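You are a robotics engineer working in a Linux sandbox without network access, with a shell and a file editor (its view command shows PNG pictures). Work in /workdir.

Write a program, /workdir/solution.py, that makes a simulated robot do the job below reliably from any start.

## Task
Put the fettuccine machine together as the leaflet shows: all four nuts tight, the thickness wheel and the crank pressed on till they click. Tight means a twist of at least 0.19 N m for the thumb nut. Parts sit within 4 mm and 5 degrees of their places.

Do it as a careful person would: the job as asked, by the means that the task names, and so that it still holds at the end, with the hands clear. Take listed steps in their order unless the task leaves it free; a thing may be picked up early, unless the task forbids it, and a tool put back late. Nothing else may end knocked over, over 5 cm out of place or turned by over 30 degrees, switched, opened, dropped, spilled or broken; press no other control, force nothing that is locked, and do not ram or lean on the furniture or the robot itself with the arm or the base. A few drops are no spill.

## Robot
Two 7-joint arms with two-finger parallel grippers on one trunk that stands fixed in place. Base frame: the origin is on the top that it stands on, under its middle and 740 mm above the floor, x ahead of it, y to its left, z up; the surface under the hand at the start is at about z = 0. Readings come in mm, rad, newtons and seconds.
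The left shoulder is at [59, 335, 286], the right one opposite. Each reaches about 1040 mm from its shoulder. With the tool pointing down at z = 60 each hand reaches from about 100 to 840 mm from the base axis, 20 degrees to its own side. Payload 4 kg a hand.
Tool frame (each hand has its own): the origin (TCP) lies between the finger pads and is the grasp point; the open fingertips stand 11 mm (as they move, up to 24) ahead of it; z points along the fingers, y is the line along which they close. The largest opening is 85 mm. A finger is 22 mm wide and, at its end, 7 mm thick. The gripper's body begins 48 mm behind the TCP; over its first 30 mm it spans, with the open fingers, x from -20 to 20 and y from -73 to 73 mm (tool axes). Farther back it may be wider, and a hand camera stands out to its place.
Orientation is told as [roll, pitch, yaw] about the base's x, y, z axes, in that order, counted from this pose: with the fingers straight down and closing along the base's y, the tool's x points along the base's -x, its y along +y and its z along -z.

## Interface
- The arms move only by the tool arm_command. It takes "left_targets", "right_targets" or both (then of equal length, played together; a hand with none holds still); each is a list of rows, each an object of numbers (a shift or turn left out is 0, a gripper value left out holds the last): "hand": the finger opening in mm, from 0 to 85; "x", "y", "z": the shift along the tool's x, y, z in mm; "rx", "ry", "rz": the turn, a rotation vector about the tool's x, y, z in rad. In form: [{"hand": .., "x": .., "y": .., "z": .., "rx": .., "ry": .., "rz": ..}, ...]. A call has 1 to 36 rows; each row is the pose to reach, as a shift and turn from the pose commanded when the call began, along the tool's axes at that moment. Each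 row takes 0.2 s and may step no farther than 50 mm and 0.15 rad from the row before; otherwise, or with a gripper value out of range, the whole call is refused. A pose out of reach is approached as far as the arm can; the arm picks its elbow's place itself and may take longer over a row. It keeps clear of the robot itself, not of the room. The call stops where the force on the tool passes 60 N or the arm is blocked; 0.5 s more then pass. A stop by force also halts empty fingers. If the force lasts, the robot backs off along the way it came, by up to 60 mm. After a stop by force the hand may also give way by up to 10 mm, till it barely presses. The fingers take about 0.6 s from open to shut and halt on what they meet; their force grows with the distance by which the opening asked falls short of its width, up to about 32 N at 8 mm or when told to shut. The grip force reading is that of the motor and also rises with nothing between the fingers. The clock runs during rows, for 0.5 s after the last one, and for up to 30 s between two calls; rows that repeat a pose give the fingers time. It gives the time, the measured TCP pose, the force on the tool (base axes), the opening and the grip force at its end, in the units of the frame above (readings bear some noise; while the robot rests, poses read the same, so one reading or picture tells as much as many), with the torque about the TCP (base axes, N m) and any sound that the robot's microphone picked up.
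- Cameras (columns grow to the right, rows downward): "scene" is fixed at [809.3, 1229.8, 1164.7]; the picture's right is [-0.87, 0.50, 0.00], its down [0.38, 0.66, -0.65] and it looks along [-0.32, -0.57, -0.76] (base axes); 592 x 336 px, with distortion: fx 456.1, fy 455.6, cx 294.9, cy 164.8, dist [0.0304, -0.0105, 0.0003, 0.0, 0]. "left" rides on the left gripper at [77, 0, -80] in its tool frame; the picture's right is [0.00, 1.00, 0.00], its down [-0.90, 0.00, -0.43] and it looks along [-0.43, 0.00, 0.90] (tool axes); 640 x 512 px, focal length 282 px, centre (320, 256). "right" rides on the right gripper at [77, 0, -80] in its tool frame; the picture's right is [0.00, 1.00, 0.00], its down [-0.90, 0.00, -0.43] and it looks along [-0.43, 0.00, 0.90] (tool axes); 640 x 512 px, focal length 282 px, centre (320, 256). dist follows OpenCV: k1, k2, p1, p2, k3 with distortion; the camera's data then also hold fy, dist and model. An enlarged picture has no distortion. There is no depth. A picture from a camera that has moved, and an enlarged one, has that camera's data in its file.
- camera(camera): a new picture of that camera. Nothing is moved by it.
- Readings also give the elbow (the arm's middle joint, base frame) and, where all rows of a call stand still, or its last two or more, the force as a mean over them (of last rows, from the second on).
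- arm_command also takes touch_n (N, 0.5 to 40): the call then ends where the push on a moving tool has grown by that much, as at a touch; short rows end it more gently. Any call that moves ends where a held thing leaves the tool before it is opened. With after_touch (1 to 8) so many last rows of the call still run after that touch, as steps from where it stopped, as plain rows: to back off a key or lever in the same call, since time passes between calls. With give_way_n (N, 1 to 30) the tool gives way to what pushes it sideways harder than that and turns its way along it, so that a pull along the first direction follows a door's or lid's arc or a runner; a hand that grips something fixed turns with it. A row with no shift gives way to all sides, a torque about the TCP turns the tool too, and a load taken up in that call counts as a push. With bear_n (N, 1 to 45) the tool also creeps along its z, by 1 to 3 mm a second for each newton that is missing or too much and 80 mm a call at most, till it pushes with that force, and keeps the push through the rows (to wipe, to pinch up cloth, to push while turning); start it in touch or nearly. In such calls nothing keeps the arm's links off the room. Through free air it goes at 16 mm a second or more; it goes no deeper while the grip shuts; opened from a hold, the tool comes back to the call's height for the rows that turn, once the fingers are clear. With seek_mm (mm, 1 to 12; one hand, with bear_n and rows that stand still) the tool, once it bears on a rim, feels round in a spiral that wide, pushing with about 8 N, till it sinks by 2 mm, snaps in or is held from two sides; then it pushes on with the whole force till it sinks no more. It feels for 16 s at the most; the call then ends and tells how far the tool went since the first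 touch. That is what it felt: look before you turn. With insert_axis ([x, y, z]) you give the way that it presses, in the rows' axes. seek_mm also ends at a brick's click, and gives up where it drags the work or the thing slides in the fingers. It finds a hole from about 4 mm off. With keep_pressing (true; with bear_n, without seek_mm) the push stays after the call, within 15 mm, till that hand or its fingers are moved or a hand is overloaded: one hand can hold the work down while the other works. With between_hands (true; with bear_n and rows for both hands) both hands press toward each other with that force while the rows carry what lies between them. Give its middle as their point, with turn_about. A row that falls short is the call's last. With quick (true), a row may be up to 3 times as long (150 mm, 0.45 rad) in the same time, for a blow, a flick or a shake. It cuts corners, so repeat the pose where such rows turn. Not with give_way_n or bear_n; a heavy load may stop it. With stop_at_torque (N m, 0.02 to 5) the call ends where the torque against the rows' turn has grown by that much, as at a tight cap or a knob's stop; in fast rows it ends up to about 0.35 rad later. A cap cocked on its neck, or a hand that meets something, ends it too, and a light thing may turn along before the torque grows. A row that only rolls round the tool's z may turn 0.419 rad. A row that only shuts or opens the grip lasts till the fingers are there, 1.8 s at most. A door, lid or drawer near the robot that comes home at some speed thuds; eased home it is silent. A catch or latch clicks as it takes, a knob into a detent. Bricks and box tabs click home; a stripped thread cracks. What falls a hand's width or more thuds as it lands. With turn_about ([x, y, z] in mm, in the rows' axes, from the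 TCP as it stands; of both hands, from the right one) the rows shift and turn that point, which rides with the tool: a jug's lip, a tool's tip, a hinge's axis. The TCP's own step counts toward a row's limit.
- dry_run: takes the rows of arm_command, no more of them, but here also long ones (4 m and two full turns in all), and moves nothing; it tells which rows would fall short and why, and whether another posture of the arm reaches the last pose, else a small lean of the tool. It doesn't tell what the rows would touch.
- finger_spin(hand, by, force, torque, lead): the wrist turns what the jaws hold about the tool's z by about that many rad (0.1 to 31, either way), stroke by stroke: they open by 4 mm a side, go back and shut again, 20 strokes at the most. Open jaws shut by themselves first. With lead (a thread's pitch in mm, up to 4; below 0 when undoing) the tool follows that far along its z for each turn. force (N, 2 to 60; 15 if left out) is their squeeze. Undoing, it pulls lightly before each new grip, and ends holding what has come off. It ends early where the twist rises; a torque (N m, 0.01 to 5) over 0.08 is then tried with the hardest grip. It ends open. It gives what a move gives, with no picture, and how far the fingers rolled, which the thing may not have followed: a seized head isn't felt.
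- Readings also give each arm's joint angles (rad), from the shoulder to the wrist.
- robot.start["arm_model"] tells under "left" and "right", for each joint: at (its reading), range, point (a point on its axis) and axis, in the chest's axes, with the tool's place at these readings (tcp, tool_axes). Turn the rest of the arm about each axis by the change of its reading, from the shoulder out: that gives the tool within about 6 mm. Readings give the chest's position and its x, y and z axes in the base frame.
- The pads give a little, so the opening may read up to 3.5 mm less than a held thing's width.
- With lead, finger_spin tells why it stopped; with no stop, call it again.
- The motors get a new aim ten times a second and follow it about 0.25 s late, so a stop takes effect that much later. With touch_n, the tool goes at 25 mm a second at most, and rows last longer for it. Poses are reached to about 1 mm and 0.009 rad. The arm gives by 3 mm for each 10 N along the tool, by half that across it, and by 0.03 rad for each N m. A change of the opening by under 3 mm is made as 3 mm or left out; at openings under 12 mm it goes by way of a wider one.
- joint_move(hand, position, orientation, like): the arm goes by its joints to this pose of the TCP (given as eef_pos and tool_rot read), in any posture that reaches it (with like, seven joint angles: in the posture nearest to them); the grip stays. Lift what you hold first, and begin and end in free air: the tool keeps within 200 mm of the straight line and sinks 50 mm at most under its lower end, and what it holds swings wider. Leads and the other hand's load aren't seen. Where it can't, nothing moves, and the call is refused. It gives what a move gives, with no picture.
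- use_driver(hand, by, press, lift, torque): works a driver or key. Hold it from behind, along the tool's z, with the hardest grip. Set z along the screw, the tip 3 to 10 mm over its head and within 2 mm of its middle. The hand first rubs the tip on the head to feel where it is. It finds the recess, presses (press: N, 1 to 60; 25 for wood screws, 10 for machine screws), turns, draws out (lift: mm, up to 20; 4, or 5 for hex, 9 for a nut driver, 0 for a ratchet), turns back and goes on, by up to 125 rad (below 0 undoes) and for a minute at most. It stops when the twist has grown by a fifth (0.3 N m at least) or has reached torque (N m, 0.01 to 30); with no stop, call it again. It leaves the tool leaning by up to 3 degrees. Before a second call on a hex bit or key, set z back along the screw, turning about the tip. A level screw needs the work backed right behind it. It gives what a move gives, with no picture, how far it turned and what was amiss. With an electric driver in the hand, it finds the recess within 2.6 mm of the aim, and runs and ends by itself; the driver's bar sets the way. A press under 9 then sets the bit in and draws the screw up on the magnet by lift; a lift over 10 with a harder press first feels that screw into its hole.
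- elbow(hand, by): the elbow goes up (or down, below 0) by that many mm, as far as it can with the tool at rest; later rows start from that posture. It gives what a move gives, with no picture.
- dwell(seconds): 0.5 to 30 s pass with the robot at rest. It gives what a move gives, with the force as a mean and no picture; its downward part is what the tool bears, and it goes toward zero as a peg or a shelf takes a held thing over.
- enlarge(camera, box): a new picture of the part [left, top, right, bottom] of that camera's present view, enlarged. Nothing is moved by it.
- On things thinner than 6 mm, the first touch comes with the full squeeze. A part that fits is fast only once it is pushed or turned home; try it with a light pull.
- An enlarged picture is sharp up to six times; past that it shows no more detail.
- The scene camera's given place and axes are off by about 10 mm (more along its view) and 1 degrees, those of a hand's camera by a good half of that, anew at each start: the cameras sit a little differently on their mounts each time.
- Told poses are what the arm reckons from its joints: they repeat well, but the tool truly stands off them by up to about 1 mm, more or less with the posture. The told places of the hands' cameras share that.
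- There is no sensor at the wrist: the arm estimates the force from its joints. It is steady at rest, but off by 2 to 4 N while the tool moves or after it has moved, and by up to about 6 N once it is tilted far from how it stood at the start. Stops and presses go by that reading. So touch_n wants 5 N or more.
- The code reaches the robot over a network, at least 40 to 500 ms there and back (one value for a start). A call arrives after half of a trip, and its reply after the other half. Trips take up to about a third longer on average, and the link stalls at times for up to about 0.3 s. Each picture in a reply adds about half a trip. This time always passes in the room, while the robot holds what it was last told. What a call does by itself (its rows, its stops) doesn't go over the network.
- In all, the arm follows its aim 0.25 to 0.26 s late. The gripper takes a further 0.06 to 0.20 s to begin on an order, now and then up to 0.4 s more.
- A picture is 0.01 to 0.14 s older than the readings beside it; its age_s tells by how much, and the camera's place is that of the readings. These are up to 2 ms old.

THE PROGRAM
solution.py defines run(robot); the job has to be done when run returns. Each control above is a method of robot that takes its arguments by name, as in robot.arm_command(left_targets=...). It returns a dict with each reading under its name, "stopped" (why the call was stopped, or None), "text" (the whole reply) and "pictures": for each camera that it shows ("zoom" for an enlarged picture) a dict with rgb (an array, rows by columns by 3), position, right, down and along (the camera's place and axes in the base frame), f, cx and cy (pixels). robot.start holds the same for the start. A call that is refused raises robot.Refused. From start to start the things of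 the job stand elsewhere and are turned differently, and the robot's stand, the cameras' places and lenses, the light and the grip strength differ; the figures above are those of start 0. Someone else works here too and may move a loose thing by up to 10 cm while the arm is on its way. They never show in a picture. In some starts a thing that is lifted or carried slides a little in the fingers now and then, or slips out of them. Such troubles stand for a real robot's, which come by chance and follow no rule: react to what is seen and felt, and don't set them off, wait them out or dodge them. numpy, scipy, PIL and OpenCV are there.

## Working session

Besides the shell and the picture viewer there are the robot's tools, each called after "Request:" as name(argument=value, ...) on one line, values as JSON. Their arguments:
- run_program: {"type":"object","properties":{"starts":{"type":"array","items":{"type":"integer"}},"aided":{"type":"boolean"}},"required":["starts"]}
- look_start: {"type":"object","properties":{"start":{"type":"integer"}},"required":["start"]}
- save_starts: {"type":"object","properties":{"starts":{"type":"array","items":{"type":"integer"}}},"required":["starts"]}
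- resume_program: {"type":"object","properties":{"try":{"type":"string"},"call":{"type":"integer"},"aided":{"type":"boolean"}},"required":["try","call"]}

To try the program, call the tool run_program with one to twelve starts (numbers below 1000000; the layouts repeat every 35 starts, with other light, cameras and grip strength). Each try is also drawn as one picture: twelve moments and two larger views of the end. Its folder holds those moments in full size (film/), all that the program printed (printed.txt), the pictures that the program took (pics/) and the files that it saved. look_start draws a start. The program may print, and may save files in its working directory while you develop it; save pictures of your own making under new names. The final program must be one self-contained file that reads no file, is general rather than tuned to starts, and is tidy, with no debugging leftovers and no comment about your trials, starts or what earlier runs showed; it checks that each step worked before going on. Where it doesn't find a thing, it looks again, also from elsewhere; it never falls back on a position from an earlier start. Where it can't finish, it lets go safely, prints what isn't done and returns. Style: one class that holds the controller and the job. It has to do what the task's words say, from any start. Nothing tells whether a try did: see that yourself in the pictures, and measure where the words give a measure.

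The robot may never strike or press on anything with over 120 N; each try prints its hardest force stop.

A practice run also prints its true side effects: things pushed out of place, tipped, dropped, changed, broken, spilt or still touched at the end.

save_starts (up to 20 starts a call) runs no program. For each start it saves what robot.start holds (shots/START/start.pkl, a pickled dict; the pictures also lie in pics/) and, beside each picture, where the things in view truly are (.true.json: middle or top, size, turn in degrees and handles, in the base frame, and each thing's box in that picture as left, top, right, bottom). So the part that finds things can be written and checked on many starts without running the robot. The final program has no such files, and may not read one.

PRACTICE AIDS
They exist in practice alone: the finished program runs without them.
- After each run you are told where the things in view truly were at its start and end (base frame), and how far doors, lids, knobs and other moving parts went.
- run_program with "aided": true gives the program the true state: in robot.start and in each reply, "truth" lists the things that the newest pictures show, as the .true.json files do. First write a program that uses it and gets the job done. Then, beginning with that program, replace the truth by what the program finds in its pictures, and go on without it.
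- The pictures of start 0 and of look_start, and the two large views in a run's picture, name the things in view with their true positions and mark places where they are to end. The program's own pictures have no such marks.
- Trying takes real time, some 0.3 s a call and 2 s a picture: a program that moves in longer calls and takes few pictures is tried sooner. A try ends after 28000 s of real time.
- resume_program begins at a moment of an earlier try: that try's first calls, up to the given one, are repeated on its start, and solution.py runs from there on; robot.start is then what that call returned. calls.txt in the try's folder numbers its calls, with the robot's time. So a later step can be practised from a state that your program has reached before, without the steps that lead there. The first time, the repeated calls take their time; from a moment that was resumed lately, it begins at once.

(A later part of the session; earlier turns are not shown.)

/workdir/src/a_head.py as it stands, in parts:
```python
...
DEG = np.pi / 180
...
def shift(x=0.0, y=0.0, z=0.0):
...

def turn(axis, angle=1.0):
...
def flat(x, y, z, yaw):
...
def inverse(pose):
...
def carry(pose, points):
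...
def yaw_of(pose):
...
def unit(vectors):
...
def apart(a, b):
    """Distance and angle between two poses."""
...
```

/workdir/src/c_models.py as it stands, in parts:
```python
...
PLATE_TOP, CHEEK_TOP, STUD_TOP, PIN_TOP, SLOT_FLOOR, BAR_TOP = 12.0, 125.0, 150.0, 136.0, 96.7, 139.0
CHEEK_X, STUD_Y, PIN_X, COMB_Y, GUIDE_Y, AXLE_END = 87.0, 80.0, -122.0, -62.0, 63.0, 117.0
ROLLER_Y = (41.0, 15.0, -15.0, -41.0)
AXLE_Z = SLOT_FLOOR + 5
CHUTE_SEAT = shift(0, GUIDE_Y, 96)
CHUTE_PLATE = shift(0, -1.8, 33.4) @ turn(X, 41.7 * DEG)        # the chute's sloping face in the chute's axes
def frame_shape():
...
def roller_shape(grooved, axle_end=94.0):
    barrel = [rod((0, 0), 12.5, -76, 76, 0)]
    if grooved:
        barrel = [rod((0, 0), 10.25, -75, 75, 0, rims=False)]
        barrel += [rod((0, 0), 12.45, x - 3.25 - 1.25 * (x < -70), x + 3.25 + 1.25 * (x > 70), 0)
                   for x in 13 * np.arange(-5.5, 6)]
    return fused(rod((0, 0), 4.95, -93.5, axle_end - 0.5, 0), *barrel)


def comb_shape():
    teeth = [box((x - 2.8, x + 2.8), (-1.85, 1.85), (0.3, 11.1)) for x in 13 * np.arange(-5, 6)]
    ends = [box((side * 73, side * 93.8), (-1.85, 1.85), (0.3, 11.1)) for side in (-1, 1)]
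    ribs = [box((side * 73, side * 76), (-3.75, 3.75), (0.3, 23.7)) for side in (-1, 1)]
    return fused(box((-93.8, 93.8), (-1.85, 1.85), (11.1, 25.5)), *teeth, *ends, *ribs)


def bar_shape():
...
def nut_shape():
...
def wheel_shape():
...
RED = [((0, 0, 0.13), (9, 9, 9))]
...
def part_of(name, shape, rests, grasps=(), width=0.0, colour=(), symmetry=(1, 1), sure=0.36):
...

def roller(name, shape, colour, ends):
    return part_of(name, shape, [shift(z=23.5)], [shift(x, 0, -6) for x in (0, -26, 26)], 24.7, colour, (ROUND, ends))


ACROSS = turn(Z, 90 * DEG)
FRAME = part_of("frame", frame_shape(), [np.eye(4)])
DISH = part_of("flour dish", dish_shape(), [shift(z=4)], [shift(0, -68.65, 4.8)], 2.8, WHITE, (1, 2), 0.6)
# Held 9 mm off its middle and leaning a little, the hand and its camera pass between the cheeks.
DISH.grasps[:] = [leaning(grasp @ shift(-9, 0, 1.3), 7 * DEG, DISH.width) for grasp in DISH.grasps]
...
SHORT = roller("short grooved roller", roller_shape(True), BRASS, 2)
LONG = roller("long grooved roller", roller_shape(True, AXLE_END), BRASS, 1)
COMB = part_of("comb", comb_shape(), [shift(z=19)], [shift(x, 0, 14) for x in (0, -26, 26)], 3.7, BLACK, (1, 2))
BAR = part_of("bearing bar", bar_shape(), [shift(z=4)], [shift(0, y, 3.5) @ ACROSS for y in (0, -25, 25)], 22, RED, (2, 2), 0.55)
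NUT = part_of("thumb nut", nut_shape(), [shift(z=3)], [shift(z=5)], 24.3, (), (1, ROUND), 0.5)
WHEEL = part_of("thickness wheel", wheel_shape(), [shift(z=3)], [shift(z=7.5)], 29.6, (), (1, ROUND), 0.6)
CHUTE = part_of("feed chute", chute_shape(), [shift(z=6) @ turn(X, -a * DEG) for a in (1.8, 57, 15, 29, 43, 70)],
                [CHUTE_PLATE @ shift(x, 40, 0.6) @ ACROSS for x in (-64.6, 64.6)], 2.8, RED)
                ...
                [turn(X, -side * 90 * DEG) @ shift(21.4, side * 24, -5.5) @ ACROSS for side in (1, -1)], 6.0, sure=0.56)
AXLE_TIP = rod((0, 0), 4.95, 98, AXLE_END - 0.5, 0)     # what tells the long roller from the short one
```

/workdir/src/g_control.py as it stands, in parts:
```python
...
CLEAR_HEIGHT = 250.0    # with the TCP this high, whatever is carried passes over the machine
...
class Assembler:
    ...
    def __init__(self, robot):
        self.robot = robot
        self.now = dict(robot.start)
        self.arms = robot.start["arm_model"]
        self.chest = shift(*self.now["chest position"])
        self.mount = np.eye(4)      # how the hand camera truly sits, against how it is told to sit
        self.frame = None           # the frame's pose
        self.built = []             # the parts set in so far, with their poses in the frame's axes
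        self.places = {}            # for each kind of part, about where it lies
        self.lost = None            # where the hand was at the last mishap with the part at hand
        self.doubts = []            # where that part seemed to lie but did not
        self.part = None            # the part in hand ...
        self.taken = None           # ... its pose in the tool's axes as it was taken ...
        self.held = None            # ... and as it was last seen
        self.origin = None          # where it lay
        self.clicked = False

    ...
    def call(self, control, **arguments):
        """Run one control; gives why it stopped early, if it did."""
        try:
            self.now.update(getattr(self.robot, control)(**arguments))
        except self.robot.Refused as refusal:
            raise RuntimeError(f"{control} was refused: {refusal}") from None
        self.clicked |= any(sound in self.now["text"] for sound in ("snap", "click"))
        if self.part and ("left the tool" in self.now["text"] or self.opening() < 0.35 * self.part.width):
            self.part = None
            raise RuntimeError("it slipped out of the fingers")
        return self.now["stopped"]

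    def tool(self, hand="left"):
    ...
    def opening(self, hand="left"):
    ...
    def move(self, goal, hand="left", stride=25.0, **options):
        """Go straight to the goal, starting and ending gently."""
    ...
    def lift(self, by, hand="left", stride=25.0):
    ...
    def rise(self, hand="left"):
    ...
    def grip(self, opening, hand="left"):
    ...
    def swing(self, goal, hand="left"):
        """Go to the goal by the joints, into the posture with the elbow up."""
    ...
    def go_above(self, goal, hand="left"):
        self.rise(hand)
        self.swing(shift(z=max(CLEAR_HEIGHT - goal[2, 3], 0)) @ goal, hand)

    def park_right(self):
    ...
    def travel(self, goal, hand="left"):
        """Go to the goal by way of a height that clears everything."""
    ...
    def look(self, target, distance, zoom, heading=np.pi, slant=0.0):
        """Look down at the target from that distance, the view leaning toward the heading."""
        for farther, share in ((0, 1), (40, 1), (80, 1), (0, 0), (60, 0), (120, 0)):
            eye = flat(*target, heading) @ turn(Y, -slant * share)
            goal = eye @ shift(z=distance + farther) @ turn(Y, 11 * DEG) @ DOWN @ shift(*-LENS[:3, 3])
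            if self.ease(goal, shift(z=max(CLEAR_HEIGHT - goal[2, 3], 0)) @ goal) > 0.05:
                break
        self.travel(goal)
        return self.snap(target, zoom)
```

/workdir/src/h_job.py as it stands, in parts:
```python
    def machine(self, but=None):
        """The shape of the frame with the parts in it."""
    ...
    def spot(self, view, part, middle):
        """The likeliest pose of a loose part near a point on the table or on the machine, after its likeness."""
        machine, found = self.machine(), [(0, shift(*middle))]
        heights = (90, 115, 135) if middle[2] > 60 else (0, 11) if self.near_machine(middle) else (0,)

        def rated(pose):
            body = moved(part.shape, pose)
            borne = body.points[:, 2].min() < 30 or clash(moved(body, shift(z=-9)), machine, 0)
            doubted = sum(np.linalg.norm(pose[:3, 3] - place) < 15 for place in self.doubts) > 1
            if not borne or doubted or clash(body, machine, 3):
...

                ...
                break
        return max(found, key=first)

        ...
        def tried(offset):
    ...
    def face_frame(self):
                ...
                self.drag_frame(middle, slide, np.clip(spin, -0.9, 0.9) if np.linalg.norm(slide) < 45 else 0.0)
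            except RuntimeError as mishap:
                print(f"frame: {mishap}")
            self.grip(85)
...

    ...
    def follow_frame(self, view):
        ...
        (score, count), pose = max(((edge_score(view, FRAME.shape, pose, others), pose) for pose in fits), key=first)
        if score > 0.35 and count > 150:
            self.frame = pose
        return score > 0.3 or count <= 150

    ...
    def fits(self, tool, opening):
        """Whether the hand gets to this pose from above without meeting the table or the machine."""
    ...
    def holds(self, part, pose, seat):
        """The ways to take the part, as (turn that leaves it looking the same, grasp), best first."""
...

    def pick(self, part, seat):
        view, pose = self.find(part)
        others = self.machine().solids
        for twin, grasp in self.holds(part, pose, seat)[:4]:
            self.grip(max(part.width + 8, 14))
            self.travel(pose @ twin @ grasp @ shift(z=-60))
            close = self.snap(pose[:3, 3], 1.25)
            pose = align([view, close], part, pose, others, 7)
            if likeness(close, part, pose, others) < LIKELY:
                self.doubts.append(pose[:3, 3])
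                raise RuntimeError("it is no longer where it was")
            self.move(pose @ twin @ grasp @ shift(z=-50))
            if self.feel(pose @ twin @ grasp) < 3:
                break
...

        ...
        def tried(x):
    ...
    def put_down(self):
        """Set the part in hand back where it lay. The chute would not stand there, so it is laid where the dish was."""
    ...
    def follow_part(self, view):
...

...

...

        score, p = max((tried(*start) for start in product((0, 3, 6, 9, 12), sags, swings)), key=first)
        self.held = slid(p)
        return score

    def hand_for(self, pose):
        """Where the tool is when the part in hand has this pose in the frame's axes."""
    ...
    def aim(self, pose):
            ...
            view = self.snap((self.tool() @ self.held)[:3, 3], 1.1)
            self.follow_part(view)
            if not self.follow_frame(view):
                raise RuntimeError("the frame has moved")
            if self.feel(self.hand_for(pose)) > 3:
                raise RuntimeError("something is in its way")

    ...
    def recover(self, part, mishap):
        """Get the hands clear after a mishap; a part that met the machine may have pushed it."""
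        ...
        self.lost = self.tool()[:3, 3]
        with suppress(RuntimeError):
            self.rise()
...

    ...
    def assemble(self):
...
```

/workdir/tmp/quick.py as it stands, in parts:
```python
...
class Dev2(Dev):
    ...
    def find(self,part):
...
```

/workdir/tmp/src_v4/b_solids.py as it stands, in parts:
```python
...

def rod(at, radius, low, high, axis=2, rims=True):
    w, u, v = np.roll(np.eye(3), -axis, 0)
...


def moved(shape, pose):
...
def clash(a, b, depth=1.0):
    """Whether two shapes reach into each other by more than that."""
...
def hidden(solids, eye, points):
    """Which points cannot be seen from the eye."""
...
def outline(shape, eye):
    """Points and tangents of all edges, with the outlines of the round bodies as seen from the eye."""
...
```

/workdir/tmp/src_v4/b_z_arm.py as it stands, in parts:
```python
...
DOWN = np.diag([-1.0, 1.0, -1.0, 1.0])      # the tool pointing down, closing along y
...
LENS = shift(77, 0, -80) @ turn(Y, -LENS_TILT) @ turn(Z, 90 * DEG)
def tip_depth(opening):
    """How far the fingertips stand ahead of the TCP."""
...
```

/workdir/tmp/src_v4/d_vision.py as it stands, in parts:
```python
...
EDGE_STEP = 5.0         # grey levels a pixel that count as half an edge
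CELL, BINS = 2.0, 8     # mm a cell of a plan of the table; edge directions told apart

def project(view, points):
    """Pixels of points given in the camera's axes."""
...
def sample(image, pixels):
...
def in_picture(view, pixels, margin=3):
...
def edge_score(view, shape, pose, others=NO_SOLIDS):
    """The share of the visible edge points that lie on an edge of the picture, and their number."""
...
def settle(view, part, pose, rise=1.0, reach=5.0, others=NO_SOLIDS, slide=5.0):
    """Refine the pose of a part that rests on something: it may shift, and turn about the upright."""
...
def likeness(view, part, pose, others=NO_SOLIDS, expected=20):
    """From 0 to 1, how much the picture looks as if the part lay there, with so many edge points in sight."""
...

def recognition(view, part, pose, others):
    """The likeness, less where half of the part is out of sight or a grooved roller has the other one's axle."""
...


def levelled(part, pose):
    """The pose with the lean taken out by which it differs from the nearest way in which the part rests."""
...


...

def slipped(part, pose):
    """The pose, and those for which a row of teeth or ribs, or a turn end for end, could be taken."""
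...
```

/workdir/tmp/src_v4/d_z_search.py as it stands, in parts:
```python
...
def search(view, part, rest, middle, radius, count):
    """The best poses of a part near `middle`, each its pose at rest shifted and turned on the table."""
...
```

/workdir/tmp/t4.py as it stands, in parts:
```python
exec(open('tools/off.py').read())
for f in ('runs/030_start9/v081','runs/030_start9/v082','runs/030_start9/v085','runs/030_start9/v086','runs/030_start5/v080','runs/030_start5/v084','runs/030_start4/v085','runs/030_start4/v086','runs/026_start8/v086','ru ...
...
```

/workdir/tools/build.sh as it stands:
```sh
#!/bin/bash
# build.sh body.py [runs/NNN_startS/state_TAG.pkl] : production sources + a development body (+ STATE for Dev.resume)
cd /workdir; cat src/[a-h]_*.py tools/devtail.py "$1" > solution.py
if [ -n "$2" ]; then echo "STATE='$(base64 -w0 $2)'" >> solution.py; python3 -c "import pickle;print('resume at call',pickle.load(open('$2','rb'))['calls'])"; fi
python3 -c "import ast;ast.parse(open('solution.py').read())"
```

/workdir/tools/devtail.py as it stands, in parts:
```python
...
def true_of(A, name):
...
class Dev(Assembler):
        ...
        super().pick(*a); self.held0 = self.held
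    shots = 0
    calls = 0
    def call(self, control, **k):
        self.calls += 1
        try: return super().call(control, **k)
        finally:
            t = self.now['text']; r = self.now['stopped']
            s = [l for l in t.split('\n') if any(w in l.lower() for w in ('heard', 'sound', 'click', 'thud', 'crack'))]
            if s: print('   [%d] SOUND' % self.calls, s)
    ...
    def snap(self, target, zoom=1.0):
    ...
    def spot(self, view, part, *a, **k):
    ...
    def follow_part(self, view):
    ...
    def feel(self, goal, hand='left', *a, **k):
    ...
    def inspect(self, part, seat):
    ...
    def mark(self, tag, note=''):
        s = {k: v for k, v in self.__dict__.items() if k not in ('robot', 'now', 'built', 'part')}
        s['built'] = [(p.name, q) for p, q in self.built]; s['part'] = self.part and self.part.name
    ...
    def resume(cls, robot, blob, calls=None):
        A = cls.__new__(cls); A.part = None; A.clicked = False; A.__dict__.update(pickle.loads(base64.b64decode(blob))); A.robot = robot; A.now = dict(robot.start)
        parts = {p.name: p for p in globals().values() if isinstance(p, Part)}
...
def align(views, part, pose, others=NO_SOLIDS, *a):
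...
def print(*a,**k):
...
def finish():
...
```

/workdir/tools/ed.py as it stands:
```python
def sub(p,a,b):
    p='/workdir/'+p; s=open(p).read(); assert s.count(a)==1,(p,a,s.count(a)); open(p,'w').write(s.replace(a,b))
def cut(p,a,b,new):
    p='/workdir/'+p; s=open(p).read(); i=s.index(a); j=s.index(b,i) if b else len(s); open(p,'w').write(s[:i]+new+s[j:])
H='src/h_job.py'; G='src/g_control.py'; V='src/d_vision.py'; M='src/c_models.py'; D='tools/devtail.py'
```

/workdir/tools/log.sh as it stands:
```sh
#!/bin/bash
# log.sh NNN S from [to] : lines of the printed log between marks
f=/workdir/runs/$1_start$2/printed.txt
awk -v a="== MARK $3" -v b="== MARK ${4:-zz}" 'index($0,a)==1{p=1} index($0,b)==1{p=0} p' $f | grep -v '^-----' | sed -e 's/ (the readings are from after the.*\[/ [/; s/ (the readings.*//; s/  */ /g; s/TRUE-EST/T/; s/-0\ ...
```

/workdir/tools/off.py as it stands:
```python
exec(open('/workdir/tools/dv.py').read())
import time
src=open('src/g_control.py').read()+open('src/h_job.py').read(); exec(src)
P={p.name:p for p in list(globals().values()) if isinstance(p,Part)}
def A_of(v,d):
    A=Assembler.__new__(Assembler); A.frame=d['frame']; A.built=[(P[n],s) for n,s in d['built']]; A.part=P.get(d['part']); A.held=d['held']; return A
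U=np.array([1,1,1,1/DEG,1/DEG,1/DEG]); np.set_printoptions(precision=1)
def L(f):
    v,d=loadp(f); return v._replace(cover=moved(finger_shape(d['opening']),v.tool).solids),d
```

View /workdir/tmp/m.png

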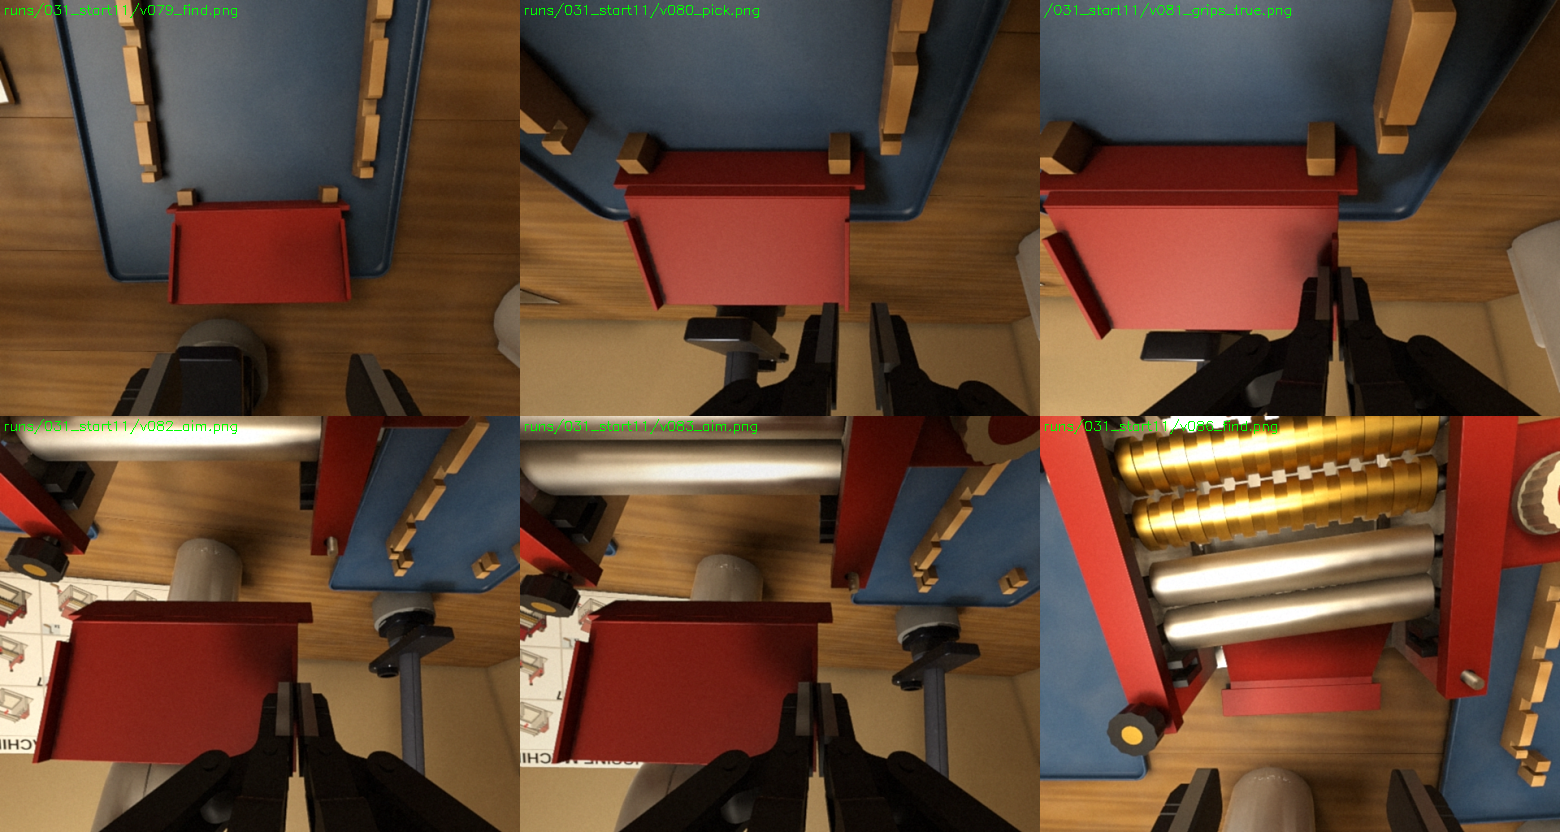

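```bash
cd /workdir && cat > tmp/t.py <<'E'
exec(open('tools/off.py').read())
keep=FRAME.shape.points[:,2]>90
TOP=FRAME._replace(shape=FRAME.shape._replace(points=FRAME.shape.points[keep],tangents=FRAME.shape.tangents[keep]))
import collections
R=collections.defaultdict(list)
for s in (6,9,24,32,13):
  fs=sorted(glob.glob('runs/031_start%d/v*_aim.pkl'%s))
  for f in fs:
    v,d=L(f[:-8]); A=A_of(v,d)
    if A.part.name not in ('bearing bar','comb','thumb nut','thickness wheel'): continue
    if v.tool[2,3]>235: continue
    others=np.concatenate([A.machine(but=FRAME).solids, moved(A.part.shape, v.tool@A.held).solids])
    a=settle(v,FRAME,A.frame,0.7,6,others,1.5); b=settle(v,TOP,A.frame,0.7,6,others,1.5)
    c=carry(inverse(a),(v.tool@A.held)[:3,3])
    T=[t for t in d['truth'] if 'frame' in t['name']][0]
    print(s,f[-12:-8],A.part.name[-5:],'lean %.0f'%(np.arccos(-v.tool[2,2])/DEG),'diff',carry(inverse(b),carry(a,c))-c,'yaw %.2f'%((yaw_of(b)-yaw_of(a))/DEG),'all',carry(a,(-20.5,0,0)),'top',carry(b,(-20.5,0,0)),T['centre'][:2],edge_score(v,FRAME.shape,a,others)[1],edge_score(v,TOP.shape,b,others)[1])
E
time python3 tmp/t.py | sed 's/  */ /g'
```

```text
6 v049 comb lean 1 diff [ 0. -0. 0.] yaw 0.00 all [345. 246.4 0.6] top [344.9 246.3 0.6] [346.0, 245.0] 824 598
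6 v055 g bar lean 24 diff [-0. 0. 0.] yaw 0.00 all [345.3 246.2 1.7] top [345.3 246.2 1.7] [346.0, 245.0] 530 430
6 v061 g bar lean 12 diff [-0.2 2. 0.2] yaw -0.47 all [344.5 246. 1. ] top [345.5 246.2 0.8] [346.0, 245.0] 531 182
6 v064 g bar lean 12 diff [-0.4 2. -0.1] yaw -0.41 all [344. 245.4 -0.2] top [345.3 245.7 -0.1] [346.0, 245.0] 515 175
6 v067 g bar lean 12 diff [-0.2 1.9 0. ] yaw -0.46 all [344.2 245.5 0.1] top [345.2 245.7 0.1] [346.0, 245.0] 517 173
6 v073 g bar lean 12 diff [-0.5 1.9 -0.2] yaw -0.30 all [343.7 245.3 -0.2] top [345.1 245.7 -0. ] [346.0, 245.0] 506 173
6 v076 g bar lean 12 diff [0. 1.6 0.1] yaw -0.45 all [344.5 245.7 0.1] top [345.2 245.6 -0. ] [346.0, 245.0] 508 168
6 v081 b nut lean 0 diff [0.1 0. 0.1] yaw -0.02 all [344.8 246.5 0.4] top [344.8 246.5 0.2] [346.0, 245.0] 693 252
6 v086 b nut lean 0 diff [-0.1 0. 0.1] yaw -0.01 all [345.7 246.2 0.5] top [345.7 246.3 0.4] [346.0, 245.0] 681 314
6 v091 wheel lean 0 diff [ 0. 0.1 -0. ] yaw 0.02 all [344.8 247. 0.4] top [344.8 247. 0.5] [346.0, 245.0] 620 229
9 v046 comb lean 0 diff [-0. -0. 0.1] yaw 0.00 all [344.8 310.9 -0. ] top [344.8 310.9 -0.1] [344.0, 310.0] 853 600
9 v052 g bar lean 0 diff [ 0.8 -0.5 -0.1] yaw -0.30 all [344.8 311.5 -0.3] top [344.6 310.6 -0.2] [344.0, 310.0] 553 304
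9 v058 g bar lean 0 diff [ 0.5 -0.3 0.1] yaw -0.06 all [345.2 310.7 -0.7] top [344.8 310.2 -0.8] [344.0, 310.0] 325 136
9 v063 b nut lean 0 diff [0. 0.1 0.3] yaw 0.01 all [344.4 310.9 -0.5] top [344.4 310.9 -0.7] [344.0, 310.0] 682 258
9 v068 b nut lean 0 diff [-0. 0. -0.] yaw -0.02 all [344.6 311.3 -0.5] top [344.6 311.3 -0.5] [344.0, 310.0] 673 325
9 v073 wheel lean 0 diff [-0. -0.2 -0.2] yaw -0.10 all [344.6 311.3 -0.6] top [344.6 311.3 -0.3] [344.0, 310.0] 665 255
9 v076 wheel lean 0 diff [-0. -0.1 -0.2] yaw -0.06 all [344.4 311.4 -0.3] top [344.3 311.5 -0.2] [344.0, 310.0] 661 259
24 v047 comb lean 0 diff [ 0.1 0. -0.1] yaw 0.01 all [325.3 354.2 0.3] top [325.3 354.1 0.4] [326.0, 353.0] 891 636
24 v050 comb lean 9 diff [ 0. 0. -0.1] yaw 0.04 all [325.6 354.2 0.4] top [325.6 354.1 0.5] [326.0, 353.0] 875 658
24 v056 g bar lean 1 diff [ 0.6 1.3 -0.6] yaw 0.23 all [324.1 354.3 -0.5] top [325.2 353.8 0.1] [326.0, 353.0] 936 477
24 v062 g bar lean 0 diff [-0.7 1.6 -0.4] yaw -0.09 all [323.3 352.7 -1. ] top [324.6 353.6 -0.6] [326.0, 353.0] 569 173
24 v067 b nut lean 0 diff [-0.1 0.1 0.4] yaw 0.06 all [325.3 354.6 -0.4] top [325.3 354.6 -0.8] [326.0, 353.0] 697 256
24 v072 b nut lean 0 diff [-0.1 0. 0. ] yaw -0.03 all [324.8 353.5 -0.2] top [324.8 353.6 -0.3] [326.0, 353.0] 679 312
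24 v077 wheel lean 0 diff [-0. 0.1 -0.2] yaw -0.00 all [325.4 354.7 -0.2] top [325.5 354.7 -0. ] [326.0, 353.0] 649 241
32 v044 comb lean 0 diff [ 0. -0. 0.] yaw -0.00 all [340.3 311.1 -0.5] top [340.3 311.1 -0.5] [340.0, 312.0] 858 609
32 v047 comb lean 5 diff [-0. -0. 0.] yaw 0.01 all [340.4 311.7 -0.6] top [340.4 311.7 -0.6] [340.0, 312.0] 824 620
32 v053 g bar lean 0 diff [ 0.9 -0.4 -0.4] yaw -0.28 all [341. 312. -0.3] top [340.8 311.1 0.1] [340.0, 312.0] 583 329
32 v059 g bar lean 0 diff [-0.3 -0. -0.1] yaw 0.09 all [341.4 311.6 0. ] top [341.6 311.9 0.1] [340.0, 312.0] 333 148
32 v064 b nut lean 0 diff [ 0.3 -0. -0.1] yaw -0.03 all [340.3 311.3 -0.6] top [340.3 311.1 -0.5] [340.0, 312.0] 697 268
32 v069 b nut lean 0 diff [-0.2 -0. 0.2] yaw -0.01 all [341.2 312.7 0.2] top [341.2 312.9 0. ] [340.0, 312.0] 673 319
32 v074 wheel lean 0 diff [-0. -0.1 -0. ] yaw -0.01 all [340.3 311.7 -0.3] top [340.3 311.7 -0.3] [340.0, 312.0] 639 243
13 v047 comb lean 0 diff [-0. -0.1 0.1] yaw 0.01 all [343.2 346.7 0.6] top [343.1 346.7 0.5] [343.0, 346.0] 806 606
13 v053 g bar lean 1 diff [ 0.7 -0.2 -0.3] yaw -0.15 all [342.9 347.1 0.2] top [342.9 346.5 0.6] [343.0, 346.0] 676 410
13 v059 g bar lean 1 diff [-0.4 0.4 0.1] yaw -0.16 all [342.6 345.9 -0.2] top [342.7 346.3 -0.3] [343.0, 346.0] 331 141
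13 v064 b nut lean 0 diff [-0.1 0.1 0.3] yaw 0.07 all [343. 347.1 0. ] top [343.1 347.2 -0.2] [343.0, 346.0] 711 255
13 v069 b nut lean 0 diff [ 0.1 0. -0. ] yaw 0.06 all [342.9 346.4 0.1] top [343. 346.4 0.1] [343.0, 346.0] 356 199
13 v074 wheel lean 0 diff [-0.1 0. -0.1] yaw 0.02 all [343.5 347.1 0.2] top [343.5 347.2 0.3] [343.0, 346.0] 653 250
real	0m24.051s
user	0m22.909s
sys	0m0.507s
```

```bash
cd /workdir && cp -r src tmp/src_v5 && cat > tmp/e.py <<'E'
exec(open('/workdir/tools/ed.py').read())
# roller recognition
cut(V,'def recognition(','def levelled(','''def axle_shows(view, pose):
    """From 0 to 1, how much the stretch beyond a short roller's end looks like its axle and unlike what lies beside."""
    across = unit(np.cross(X, carry(inverse(pose), view.camera[:3, 3])))
    profiles = []
    for begin, aside in ((103, 0), (82, 0), (103, -11), (103, 11)):
        spots = carry(pose, [x * X + (y + aside) * across for x in range(begin, begin + 10) for y in np.arange(-3.5, 4)])
        pixels = project(view, carry(inverse(view.camera), spots))
        if not in_picture(view, pixels).all() or hidden(view.cover, view.camera[:3, 3], spots).any():
            return AXLE_SHOWS
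        profiles.append(sample(view.image, pixels.reshape(10, 8, 2)).mean(0))
    from_axle, *from_beside = (np.linalg.norm(profiles[0] - profile) for profile in profiles[1:])
    return min(from_beside) / (min(from_beside) + from_axle + 1)


def recognition(view, part, pose, others):
    """The likeness and the pose of a part that was fitted here, perhaps some ribs or teeth off or end for end."""
    eye = carry(inverse(pose), view.camera[:3, 3])
    expected = (~hidden(part.shape.solids, eye, outline(part.shape, eye)[0])).sum() / 2
    slips = [pose @ shift(x=PITCH * k) for k in (range(-3, 4) if part in (COMB, SHORT, LONG) else (0,))]
    score, pose = max(((likeness(view, part, slip, others, expected), slip) for slip in slips), key=first)
    if part in (SHORT, LONG):
        shows, pose = max(((axle_shows(view, end), end) for end in (pose, pose @ turn(Z, np.pi))), key=first)
        score *= np.clip(0.5 + (shows - AXLE_SHOWS) * (5 if part is LONG else -5), 0, 1)
    return score, pose


''')
cut(V,'def slipped(',None,'')
s=open('/workdir/'+V).read().rstrip()+'\n'; open('/workdir/'+V,'w').write(s)
sub(V,"CELL, BINS = 2.0, 8 ","AXLE_SHOWS = 0.3        # from this value of axle_shows on, a roller is the long one\nCELL, BINS = 2.0, 8 ")
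sub(M,"AXLE_TIP = rod((0, 0), 4.95, 98, AXLE_END - 0.5, 0)     # what tells the long roller from the short one\n","")
sub(M,"AXLE_Z = SLOT_FLOOR + 5\n","AXLE_Z, PITCH = SLOT_FLOOR + 5, 13.0      # the rollers' height; the distance between their ribs\n")
sub(M,"for x in 13 * np.arange(-5.5, 6)","for x in PITCH * np.arange(-5.5, 6)")
sub(M,"for x in 13 * np.arange(-5, 6)","for x in PITCH * np.arange(-5, 6)")
sub(M,'''FRAME = part_of("frame", frame_shape(), [np.eye(4)])
''','''FRAME = part_of("frame", frame_shape(), [np.eye(4)])
FRAME_TOP = FRAME._replace(shape=edges_above(FRAME.shape, 90))
''')
sub('src/b_solids.py','def rod(','''def edges_above(shape, height):
    keep = shape.points[:, 2] > height
    return shape._replace(points=shape.points[keep], tangents=shape.tangents[keep])


def rod(''')
sub(M,"return part_of(name, shape, [shift(z=23.5)], ","return part_of(name, shape, [shift(z=23.5), shift(z=15)], ")
sub(M,'''def roller(name''','''def knob_rests(radius, height):
    return [shift(z=3), shift(z=3 + height) @ turn(X, np.pi), shift(z=3 + radius) @ turn(X, 90 * DEG)]


def roller(name''')
sub(M,'''BAR = part_of("bearing bar", bar_shape(), [shift(z=4)], [shift(0, y, 3.5) @ ACROSS for y in (0, -25, 25)], 22, RED, (2, 2), 0.55)
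NUT = part_of("thumb nut", nut_shape(), [shift(z=3)], ''','''BAR = part_of("bearing bar", bar_shape(), [shift(z=4), shift(z=14) @ turn(Y, 90 * DEG)],
              [shift(0, y, 3.5) @ ACROSS for y in (0, -25, 25)], 22, RED, (2, 2), 0.55)
NUT = part_of("thumb nut", nut_shape(), knob_rests(12.2, 17.4), ''')
sub(M,'wheel_shape(), [shift(z=3)], ','wheel_shape(), knob_rests(15.5, 20), ')

# control: refusals
sub(G,'''        self.now = dict(robot.start)
''','''        self.mishaps = (RuntimeError, robot.Refused)
        self.now = dict(robot.start)
''')
sub(G,'''        try:
            self.now.update(getattr(self.robot, control)(**arguments))
        except self.robot.Refused as refusal:
            raise RuntimeError(f"{control} was refused: {refusal}") from None
''','''        self.now.update(getattr(self.robot, control)(**arguments))
''')
sub(G,'''        self.rise(hand)
        self.swing(shift(z=max(CLEAR_HEIGHT - goal[2, 3], 0)) @ goal, hand)
''','''        """Rise and swing over the goal; where the robot itself is in the way, by a point farther out."""
        above = shift(z=max(CLEAR_HEIGHT - goal[2, 3], 0)) @ goal
        self.rise(hand)
        try:
            self.swing(above, hand)
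        except self.robot.Refused:
            self.swing(shift(420 - above[0, 3], 0, 40) @ above, hand)
            self.swing(above, hand)
''')
cut(G,'        for farther, share in ((0, 1)',None,'''        for farther, share in ((0, 1), (40, 1), (80, 1), (0, 0), (60, 0), (120, 0)):
            eye = flat(*target, heading) @ turn(Y, -slant * share)
            goal = eye @ shift(z=distance + farther) @ turn(Y, 11 * DEG) @ DOWN @ shift(*-LENS[:3, 3])
            if self.ease(goal, shift(z=max(CLEAR_HEIGHT - goal[2, 3], 0)) @ goal) > 0.05:
                with suppress(self.robot.Refused):
                    self.travel(goal)
                    return self.snap(target, zoom)
        self.travel(shift(max(target[0], 400), target[1], 330) @ flat(0, 0, 0, heading) @ DOWN)
        return self.snap(target, zoom)
''')
sub(H,"            except RuntimeError as mishap:\n                print(f\"frame","            except self.mishaps as mishap:\n                print(f\"frame")
sub(H,"with suppress(RuntimeError):","with suppress(*self.mishaps):")
sub(H,"            except RuntimeError as mishap:\n                failures","            except self.mishaps as mishap:\n                failures")
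sub(H,"            except RuntimeError as mishap:\n                self.recover(CHUTE","            except self.mishaps as mishap:\n                self.recover(CHUTE")
# spot
cut(H,'        def rated(pose):','        return max(found, key=first)','''        def possible(pose):
            body = moved(part.shape, pose)
            borne = body.points[:, 2].min() < 30 or clash(moved(body, shift(z=-9)), machine, 0)
            doubted = sum(np.linalg.norm(pose[:3, 3] - place) < 15 for place in self.doubts) > 1
            return borne and not doubted and not clash(body, machine, 3)

        for rest in (shift(z=height) @ rest for height in heights for rest in part.rests):
            for _, pose in search(view, part, rest, middle, 130, 4):
                pose = align([view], part, settle(view, part, pose, 3, others=machine.solids), machine.solids)
                score, pose = recognition(view, part, pose, machine.solids)
                found.append((score * possible(pose), pose))
            if max(found, key=first)[0] > 1.4 * part.sure:
                break
''')
sub(H,'''        if score > 0.35 and count > 150:
            self.frame = pose
''','''        if score > 0.35 and count > 150:
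            self.frame = settle(view, FRAME_TOP, pose, 0.7, 4, others, 1.5)
''')
# pick: refusals, overturned parts
sub(H,'''        view, pose = self.find(part)
        others = self.machine().solids
        for twin, grasp in self.holds(part, pose, seat)[:4]:
            self.grip(max(part.width + 8, 14))
            self.travel(pose @ twin @ grasp @ shift(z=-60))
''','''        view, pose = self.find(part)
        if part in (BAR, NUT, WHEEL) and pose[2, 2] < 0.6:
            self.overturn(part, pose)
            raise RuntimeError("it did not lie the right way up")
        others = self.machine().solids
        for twin, grasp in self.holds(part, pose, seat)[:4]:
            self.grip(max(part.width + 8, 14))
            try:
                self.travel(pose @ twin @ grasp @ shift(z=-60))
            except self.robot.Refused:
                continue
''')
sub(H,'    def pick(self, part, seat):','''    def overturn(self, part, pose):
        """Give a part that lies on its side or its head a quarter turn toward standing; a bar topples the last of it."""
        middle = carry(pose, (part.shape.points.min(0) + part.shape.points.max(0)) / 2)
        width, tip, headings = part.width, (-3.5, 0, 0.5), range(0, 360, 45) if pose[2, 2] < -0.6 else (0,)
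        grips = [(turn(Z, 0), 55, -35), (turn(Z, np.pi), 35, -55)]
        if part is BAR:
            width, tip, headings = 13.8, (0, 0, 3.5), (0, 180)
            grips = [(ACROSS, 0, -52), (inverse(ACROSS), 0, -52)]
        ways = []
        for heading, (roll, before, after) in product(headings, grips):
            base = flat(*middle, np.arctan2(pose[1, 2], pose[0, 2]) + heading * DEG)
            grasp = shift(*tip) @ turn(Y, before * DEG) @ roll @ DOWN @ shift(z=-tip_depth(width))
            way = base @ grasp, base @ turn(Y, (after - before) * DEG) @ grasp
            ways.append((self.ease(*way) * all(self.fits(shift(z=8) @ tool, width + 8) for tool in way), *way))
        ease, take, leave = max(ways, key=first)
        self.grip(width + 10)
        if ease > 0:
            self.travel(take @ shift(z=-50))
        if ease <= 0 or self.feel(take) > 5:
            self.doubts.append(pose[:3, 3])
            raise RuntimeError("the fingers do not get at it")
        self.grip(0)
        self.lift(30)
        self.move(shift(z=30) @ leave)
        self.feel(shift(z=-5) @ leave)
        self.grip(width + 10)
        self.move(self.tool() @ shift(z=-50))

    def pick(self, part, seat):''')
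# in-hand: wide swing
sub(H,'''        score, p = max((tried(*start) for start in product((0, 3, 6, 9, 12), sags, swings)), key=first)
''','''        score, p = max((tried(*start) for start in product((0, 3, 6, 9, 12), sags, swings)), key=first)
        if score < 0.3 and len(swings) > 1:
            wide = product((0, 5, 10), sags[::2], np.arange(-16, 17) * 0.05)
            score, p = max((score, p), *(tried(*start) for start in wide), key=first)
''')
sub(H,'''            self.follow_part(view)
            if not''','''            self.follow_part(view)
            if apart(self.taken, self.held)[1] > 18 * DEG:
                self.put_down()
                raise RuntimeError("it has turned in the fingers")
            if not''')
E
python3 tmp/e.py && python3 - <<'E'
from collections import namedtuple
import numpy as np
P=namedtuple('P','name a')
a,b=P('x',np.zeros(3)),P('y',np.zeros(3))
print(a in (b,a), a in (b,))
E
cat > tmp/t.py <<'E'
exec(open('tools/off.py').read())
for f,n in (('031_start7/v029',SHORT),('031_start7/v035',LONG),('031_start7/v036',LONG),('031_start7/v037',LONG),('031_start7/v039',LONG),('031_start11/v028',SHORT),('031_start24/v028',SHORT),('031_start30/v034',LONG),('031_start6/v031',SHORT),('031_start6/v038',LONG)):
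    v,d=L('runs/'+f); A=A_of(v,d); A.doubts=[]; t=time.time()
    s,p=A.spot(v,n,np.array(d['target'])-[0,0,15]); T=[t for t in d['truth'] if t['name']==n.name]
    print(f,n.name[:5],'%.2f'%s,T and T[0]['centre']-carry(p,(11.5*(n is LONG),0,0)),'%.1f s'%(time.time()-t))
for f in ('031_start11/v082','031_start11/v083'):
    v,d=L('runs/'+f); A=A_of(v,d); A.taken=d['held0']; t=time.time(); s=A.follow_part(v); T=[t for t in d['truth'] if 'chute' in t['name']][0]
    print(f,'%.2f'%s,apart(A.taken,A.held)[1]/DEG,T['centre']-carry(v.tool@A.held,(CHUTE.shape.points.min(0)+CHUTE.shape.points.max(0))/2),'%.1f s'%(time.time()-t))
E
python3 tmp/t.py; cat runs/03[01]_*/printed.txt | grep ' hand ' | awk '{print $3}' | sort -n | head -30 | tr '\n' ' '
```

```text
True False
031_start7/v029 short 0.51 [-0.  -0.5 -0. ] 4.0 s
031_start7/v035 long  0.42 [-0.9  0.5 -0. ] 6.9 s
031_start7/v036 long  0.49 [-0.6  0.6  0.1] 6.7 s
031_start7/v037 long  0.39 [-1.   0.9  1.1] 6.2 s
031_start7/v039 long  0.48 [-0.5  0.1 -0.2] 5.7 s
031_start11/v028 short 0.09 [10.9  0.1  1.6] 3.7 s
031_start24/v028 short 0.00 [94.3 21.3 -1.1] 3.8 s
031_start30/v034 long  0.59 [ 0.2 -0.1 -0.8] 2.4 s
031_start6/v031 short 0.60 [ 0.4 -0.9 -0.7] 1.8 s
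031_start6/v038 long  0.08 [-3.  19.8  2.5] 4.7 s
031_start11/v082 0.55 36.34833947291605 [-0.7  0.4 -0.9] 7.7 s
031_start11/v083 0.54 36.267524306484006 [-0.7  0.7 -0.6] 7.8 s
0.22 0.22 0.25 0.26 0.27 0.29 0.32 0.32 0.35 0.36 0.36 0.37 0.37 0.39 0.39 0.40 0.40 0.41 0.41 0.41 0.41 0.41 0.41 0.41 0.42 0.42 0.42 0.43 0.43 0.43 
```

```bash
cd /workdir && tools/log.sh 031 6 04 05; cat > tmp/t.py <<'E'
exec(open('tools/off.py').read())
v,d=L('runs/031_start6/v038'); print(d['target'],[t for t in d['truth'] if 'long' in t['name']])
E
python3 tmp/t.py; python3 tools/montage.py tmp/m.png 3 520 runs/031_start6/v037_find.png runs/031_start6/v038_find.png; grep -H ' hand 0.[12]' runs/03[01]_*/printed.txt | cut -c1-150
```

```text
== MARK 04 long grooved roller call 213 t 462.6
 v037 spot long grooved roller 0.27 [ 274.9 -114. 24.5] [0 0 90.2] T [ 0.1 38.5 -0.5] tilt 90
 v038 spot long grooved roller 0.09 [ 284.7 -120.7 21.5] [ 0 0 100.3] T [-7.6 45.4 2.5] tilt 90
 v039 spot long grooved roller 0.63 [274.5 -74.7 24.5] [ 0 0 90.2] T [ 0.5 -0.8 -0.5] tilt 90
 hover [0 0 -0.4 0 0 0 ] z 24.1 ['0.62', '0.68']
 v042 hand 0.60 [ 0.2 0.5 0 0 0.1 0 ] T [ 1. -1.2 -0.8] tilt 90 NOM [ 1. -0.6 0.8]
 v043 hand 0.59 [0.1 0.7 0 0 0.1 0.1] T [ 1.2 -1.2 -0.3] tilt 90 NOM [ 1. -0.4 0.3]
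 v044 inspect long grooved roller 0.62 [ 0.2 -0.1 0.5 0 0 -0.2] T [ 0.6 -0.5 -0.2] tilt 90
[ 420 -100   15] [{'name': 'long grooved roller', 'centre': [275.0, -64.0, 24.0], 'size': [25.0, 25.0, 211.0], 'yaw': 178.0, 'tilt': 90, 'foot_top_z': [12.0, 36.0]}]
runs/030_start7/printed.txt:  v012 hand 0.27 [ 0.2 -0.1  0.3  0.2 -0.  -0.1] TRUE-EST [-1.4 30.1 -1.4] tilt 1 NOM [-30.3  -0.4  -2.6]
runs/030_start7/printed.txt:  v013 hand 0.25 [-0.6 -0.2  0.5  0.1  0.   0.2] TRUE-EST [-1.9 30.6 -0.9] tilt 1 NOM [-29.9  -0.1  -3.2]
runs/030_start7/printed.txt:  v015 hand 0.29 [ 0.3 -0.2 -0.1  0.1 -0.  -0. ] TRUE-EST [-1.5 28.9  0.6] tilt 5 NOM [-29.   -0.3  -4.1]
runs/030_start7/printed.txt:  v016 hand 0.26 [ 1.  -0.1 -3.9  0.4 -0.  -0.3] TRUE-EST [-1.8 28.8  3.7] tilt 6 NOM [-29.7   0.2  -3.4]
runs/031_start11/printed.txt:  v082 hand 0.22 [-1.   1.8 -0.7  0.2  1.1  1.1] TRUE-EST [-14.4  -2.    0.3] tilt 36 NOM [-11.9   0.9  10.9]
runs/031_start11/printed.txt:  v083 hand 0.22 [-1.2  1.4 -0.4 -0.3  1.2  1.1] TRUE-EST [-14.1  -1.4   1. ] tilt 36 NOM [-12.1   0.6  10.2]
```

View /workdir/tmp/m.png

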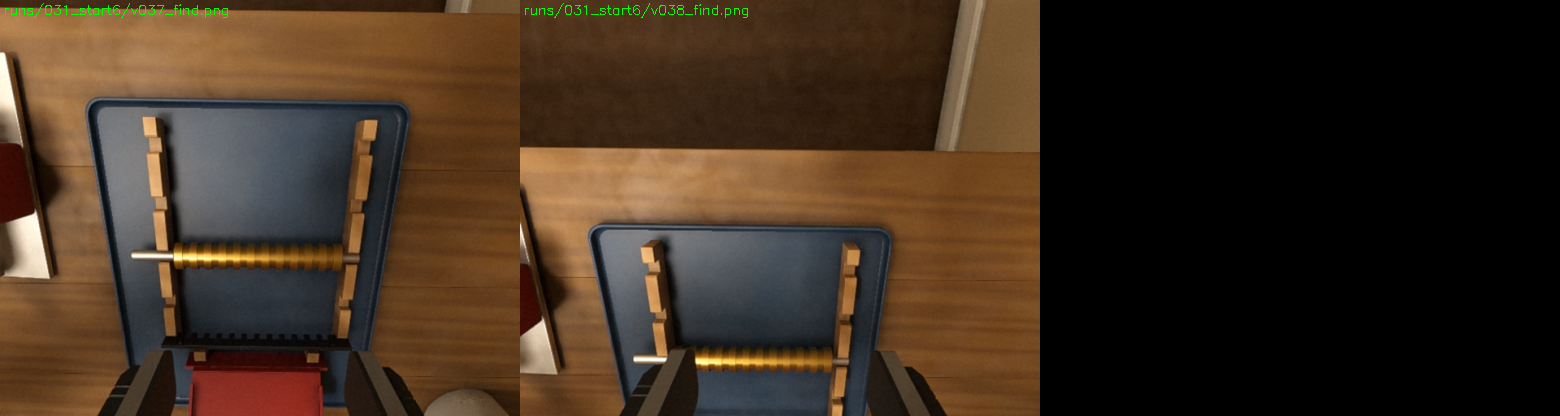

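```bash
cd /workdir && cat > tmp/e.py <<'E'
exec(open('/workdir/tools/ed.py').read())
sub(D,'''            t = self.now['text']; r = self.now['stopped']
''','''            t = self.now['text']; r = self.now['stopped']; self.watch()
''')
sub(D,'''    shots = 0
''','''    seen = {}
    def watch(self):
        if self.frame is None or not self.now.get('truth'): return
        fr = true_of(self, 'frame')
        if not fr: return
        F = inverse(flat(*fr[0]['centre'][:2], 0, fr[0]['yaw'] * DEG) @ shift(20.5)); self.seen = dict(self.seen)
        for k, (p, s) in enumerate(self.built):
            ts = true_of(self, p.name)
            c = carry(s, (p.shape.points.min(0) + p.shape.points.max(0)) / 2)
            if not ts: continue
            q = min((carry(F, t['centre']) for t in ts), key=lambda q: np.linalg.norm(q - c))
            if np.linalg.norm(q - c) > 24 and len(ts) < sum(b is p for b, _ in self.built): continue
            if k in self.seen and np.linalg.norm(q - self.seen[k]) > 3.5 and np.linalg.norm(self.seen[k] - c) < 24 and np.linalg.norm(q - c) < 60:
                print('   [%d] MOVED' % self.calls, p.name, q - c, [f.function for f in inspect.stack()[2:6]], 'tool', carry(F, self.tool()[:3, 3]), self.opening())
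            if k not in self.seen or np.linalg.norm(q - self.seen[k]) > 3.5: self.seen[k] = q
    shots = 0
''')
sub(D,"if k not in ('robot', 'now', 'built', 'part')}","if k not in ('robot', 'now', 'built', 'part', 'mishaps')}")
sub(D,"A.robot = robot; A.now","A.robot = robot; A.mishaps = (RuntimeError, robot.Refused); A.now")
sub(D,"        try: return super().call(control, **k)\n","        try: return super().call(control, **k)\n        except self.robot.Refused as e: print('   [%d] REFUSED' % self.calls, control, e, k.get('position'), self.tool()[:3, 3]); raise\n")
E
python3 tmp/e.py
cat > tmp/drop.py <<'E'
class Stop(Exception): pass
class Dev2(Dev):
    finds=0; looks=0
    def find(self,part):
        self.finds+=1; self.looks=0
        if self.finds>6: raise Stop('seventh find')
        return super().find(part)
    def spot(self,*a):
        self.looks+=1
        if self.looks>6: raise Stop('not found in 6 looks')
        return super().spot(*a)
    def overturn(self,part,pose):
        super().overturn(part,pose); self.call('dwell',seconds=1); self.snap(pose[:3,3]); print('   overturned',[(t['centre'],t['tilt']) for t in true_of(self,part.name)])
    def pick(self,part,seat):
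        super().pick(part,seat)
        if len(self.built) in self.drops:
            self.drops.remove(len(self.built)); r=self.rng
            a=r.uniform(0,6.28); tilt=r.uniform(0,60 if part in (NUT,WHEEL) else 30 if part is BAR else 10)*DEG
            self.lift(r.uniform(40,110)); t=self.tool()
            g=shift(*t[:3,3])@turn([np.cos(a),np.sin(a),0],tilt)@shift(*-t[:3,3])@t
            if self.ease(g)>0.05: self.move(g)
            self.part=None; self.grip(part.width+10); self.call('dwell',seconds=2); self.snap(t[:3,3]*[1,1,0])
            print('  TEST DROP',part.name,t[:3,3],[(t['centre'],t['tilt']) for t in true_of(self,part.name)])
            raise RuntimeError('test drop')
    def install(self,part,seat,*a):
        self.finds=0
        try: super().install(part,seat,*a)
        except (Stop,RuntimeError) as e:
            print('SKIPPED',part.name,e); self.built.append((part,seat))
            if self.part: self.put_down()
        self.finds=0
    def steps(self):
        s=list(super().steps()); return s[:10]+s[12:]
    def tighten_nut(self,seat,step): return True
def run(robot):
    A=Dev2(robot); A.rng=r=np.random.default_rng(int(abs(np.sum(robot.start['left_eef_pos']))*10))
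    A.drops=[int(r.choice([0,1,2,3,4,4])),int(r.choice([6,7,7,12])),int(r.choice([8,9])),int(r.choice([10,10,11]))]
    try: A.assemble(); print('ALL DONE')
    except (RuntimeError,Stop,robot.Refused) as e: print('FAILED',e)
    finish()
E
tools/build.sh tmp/drop.py
```

```text
(no output)
```

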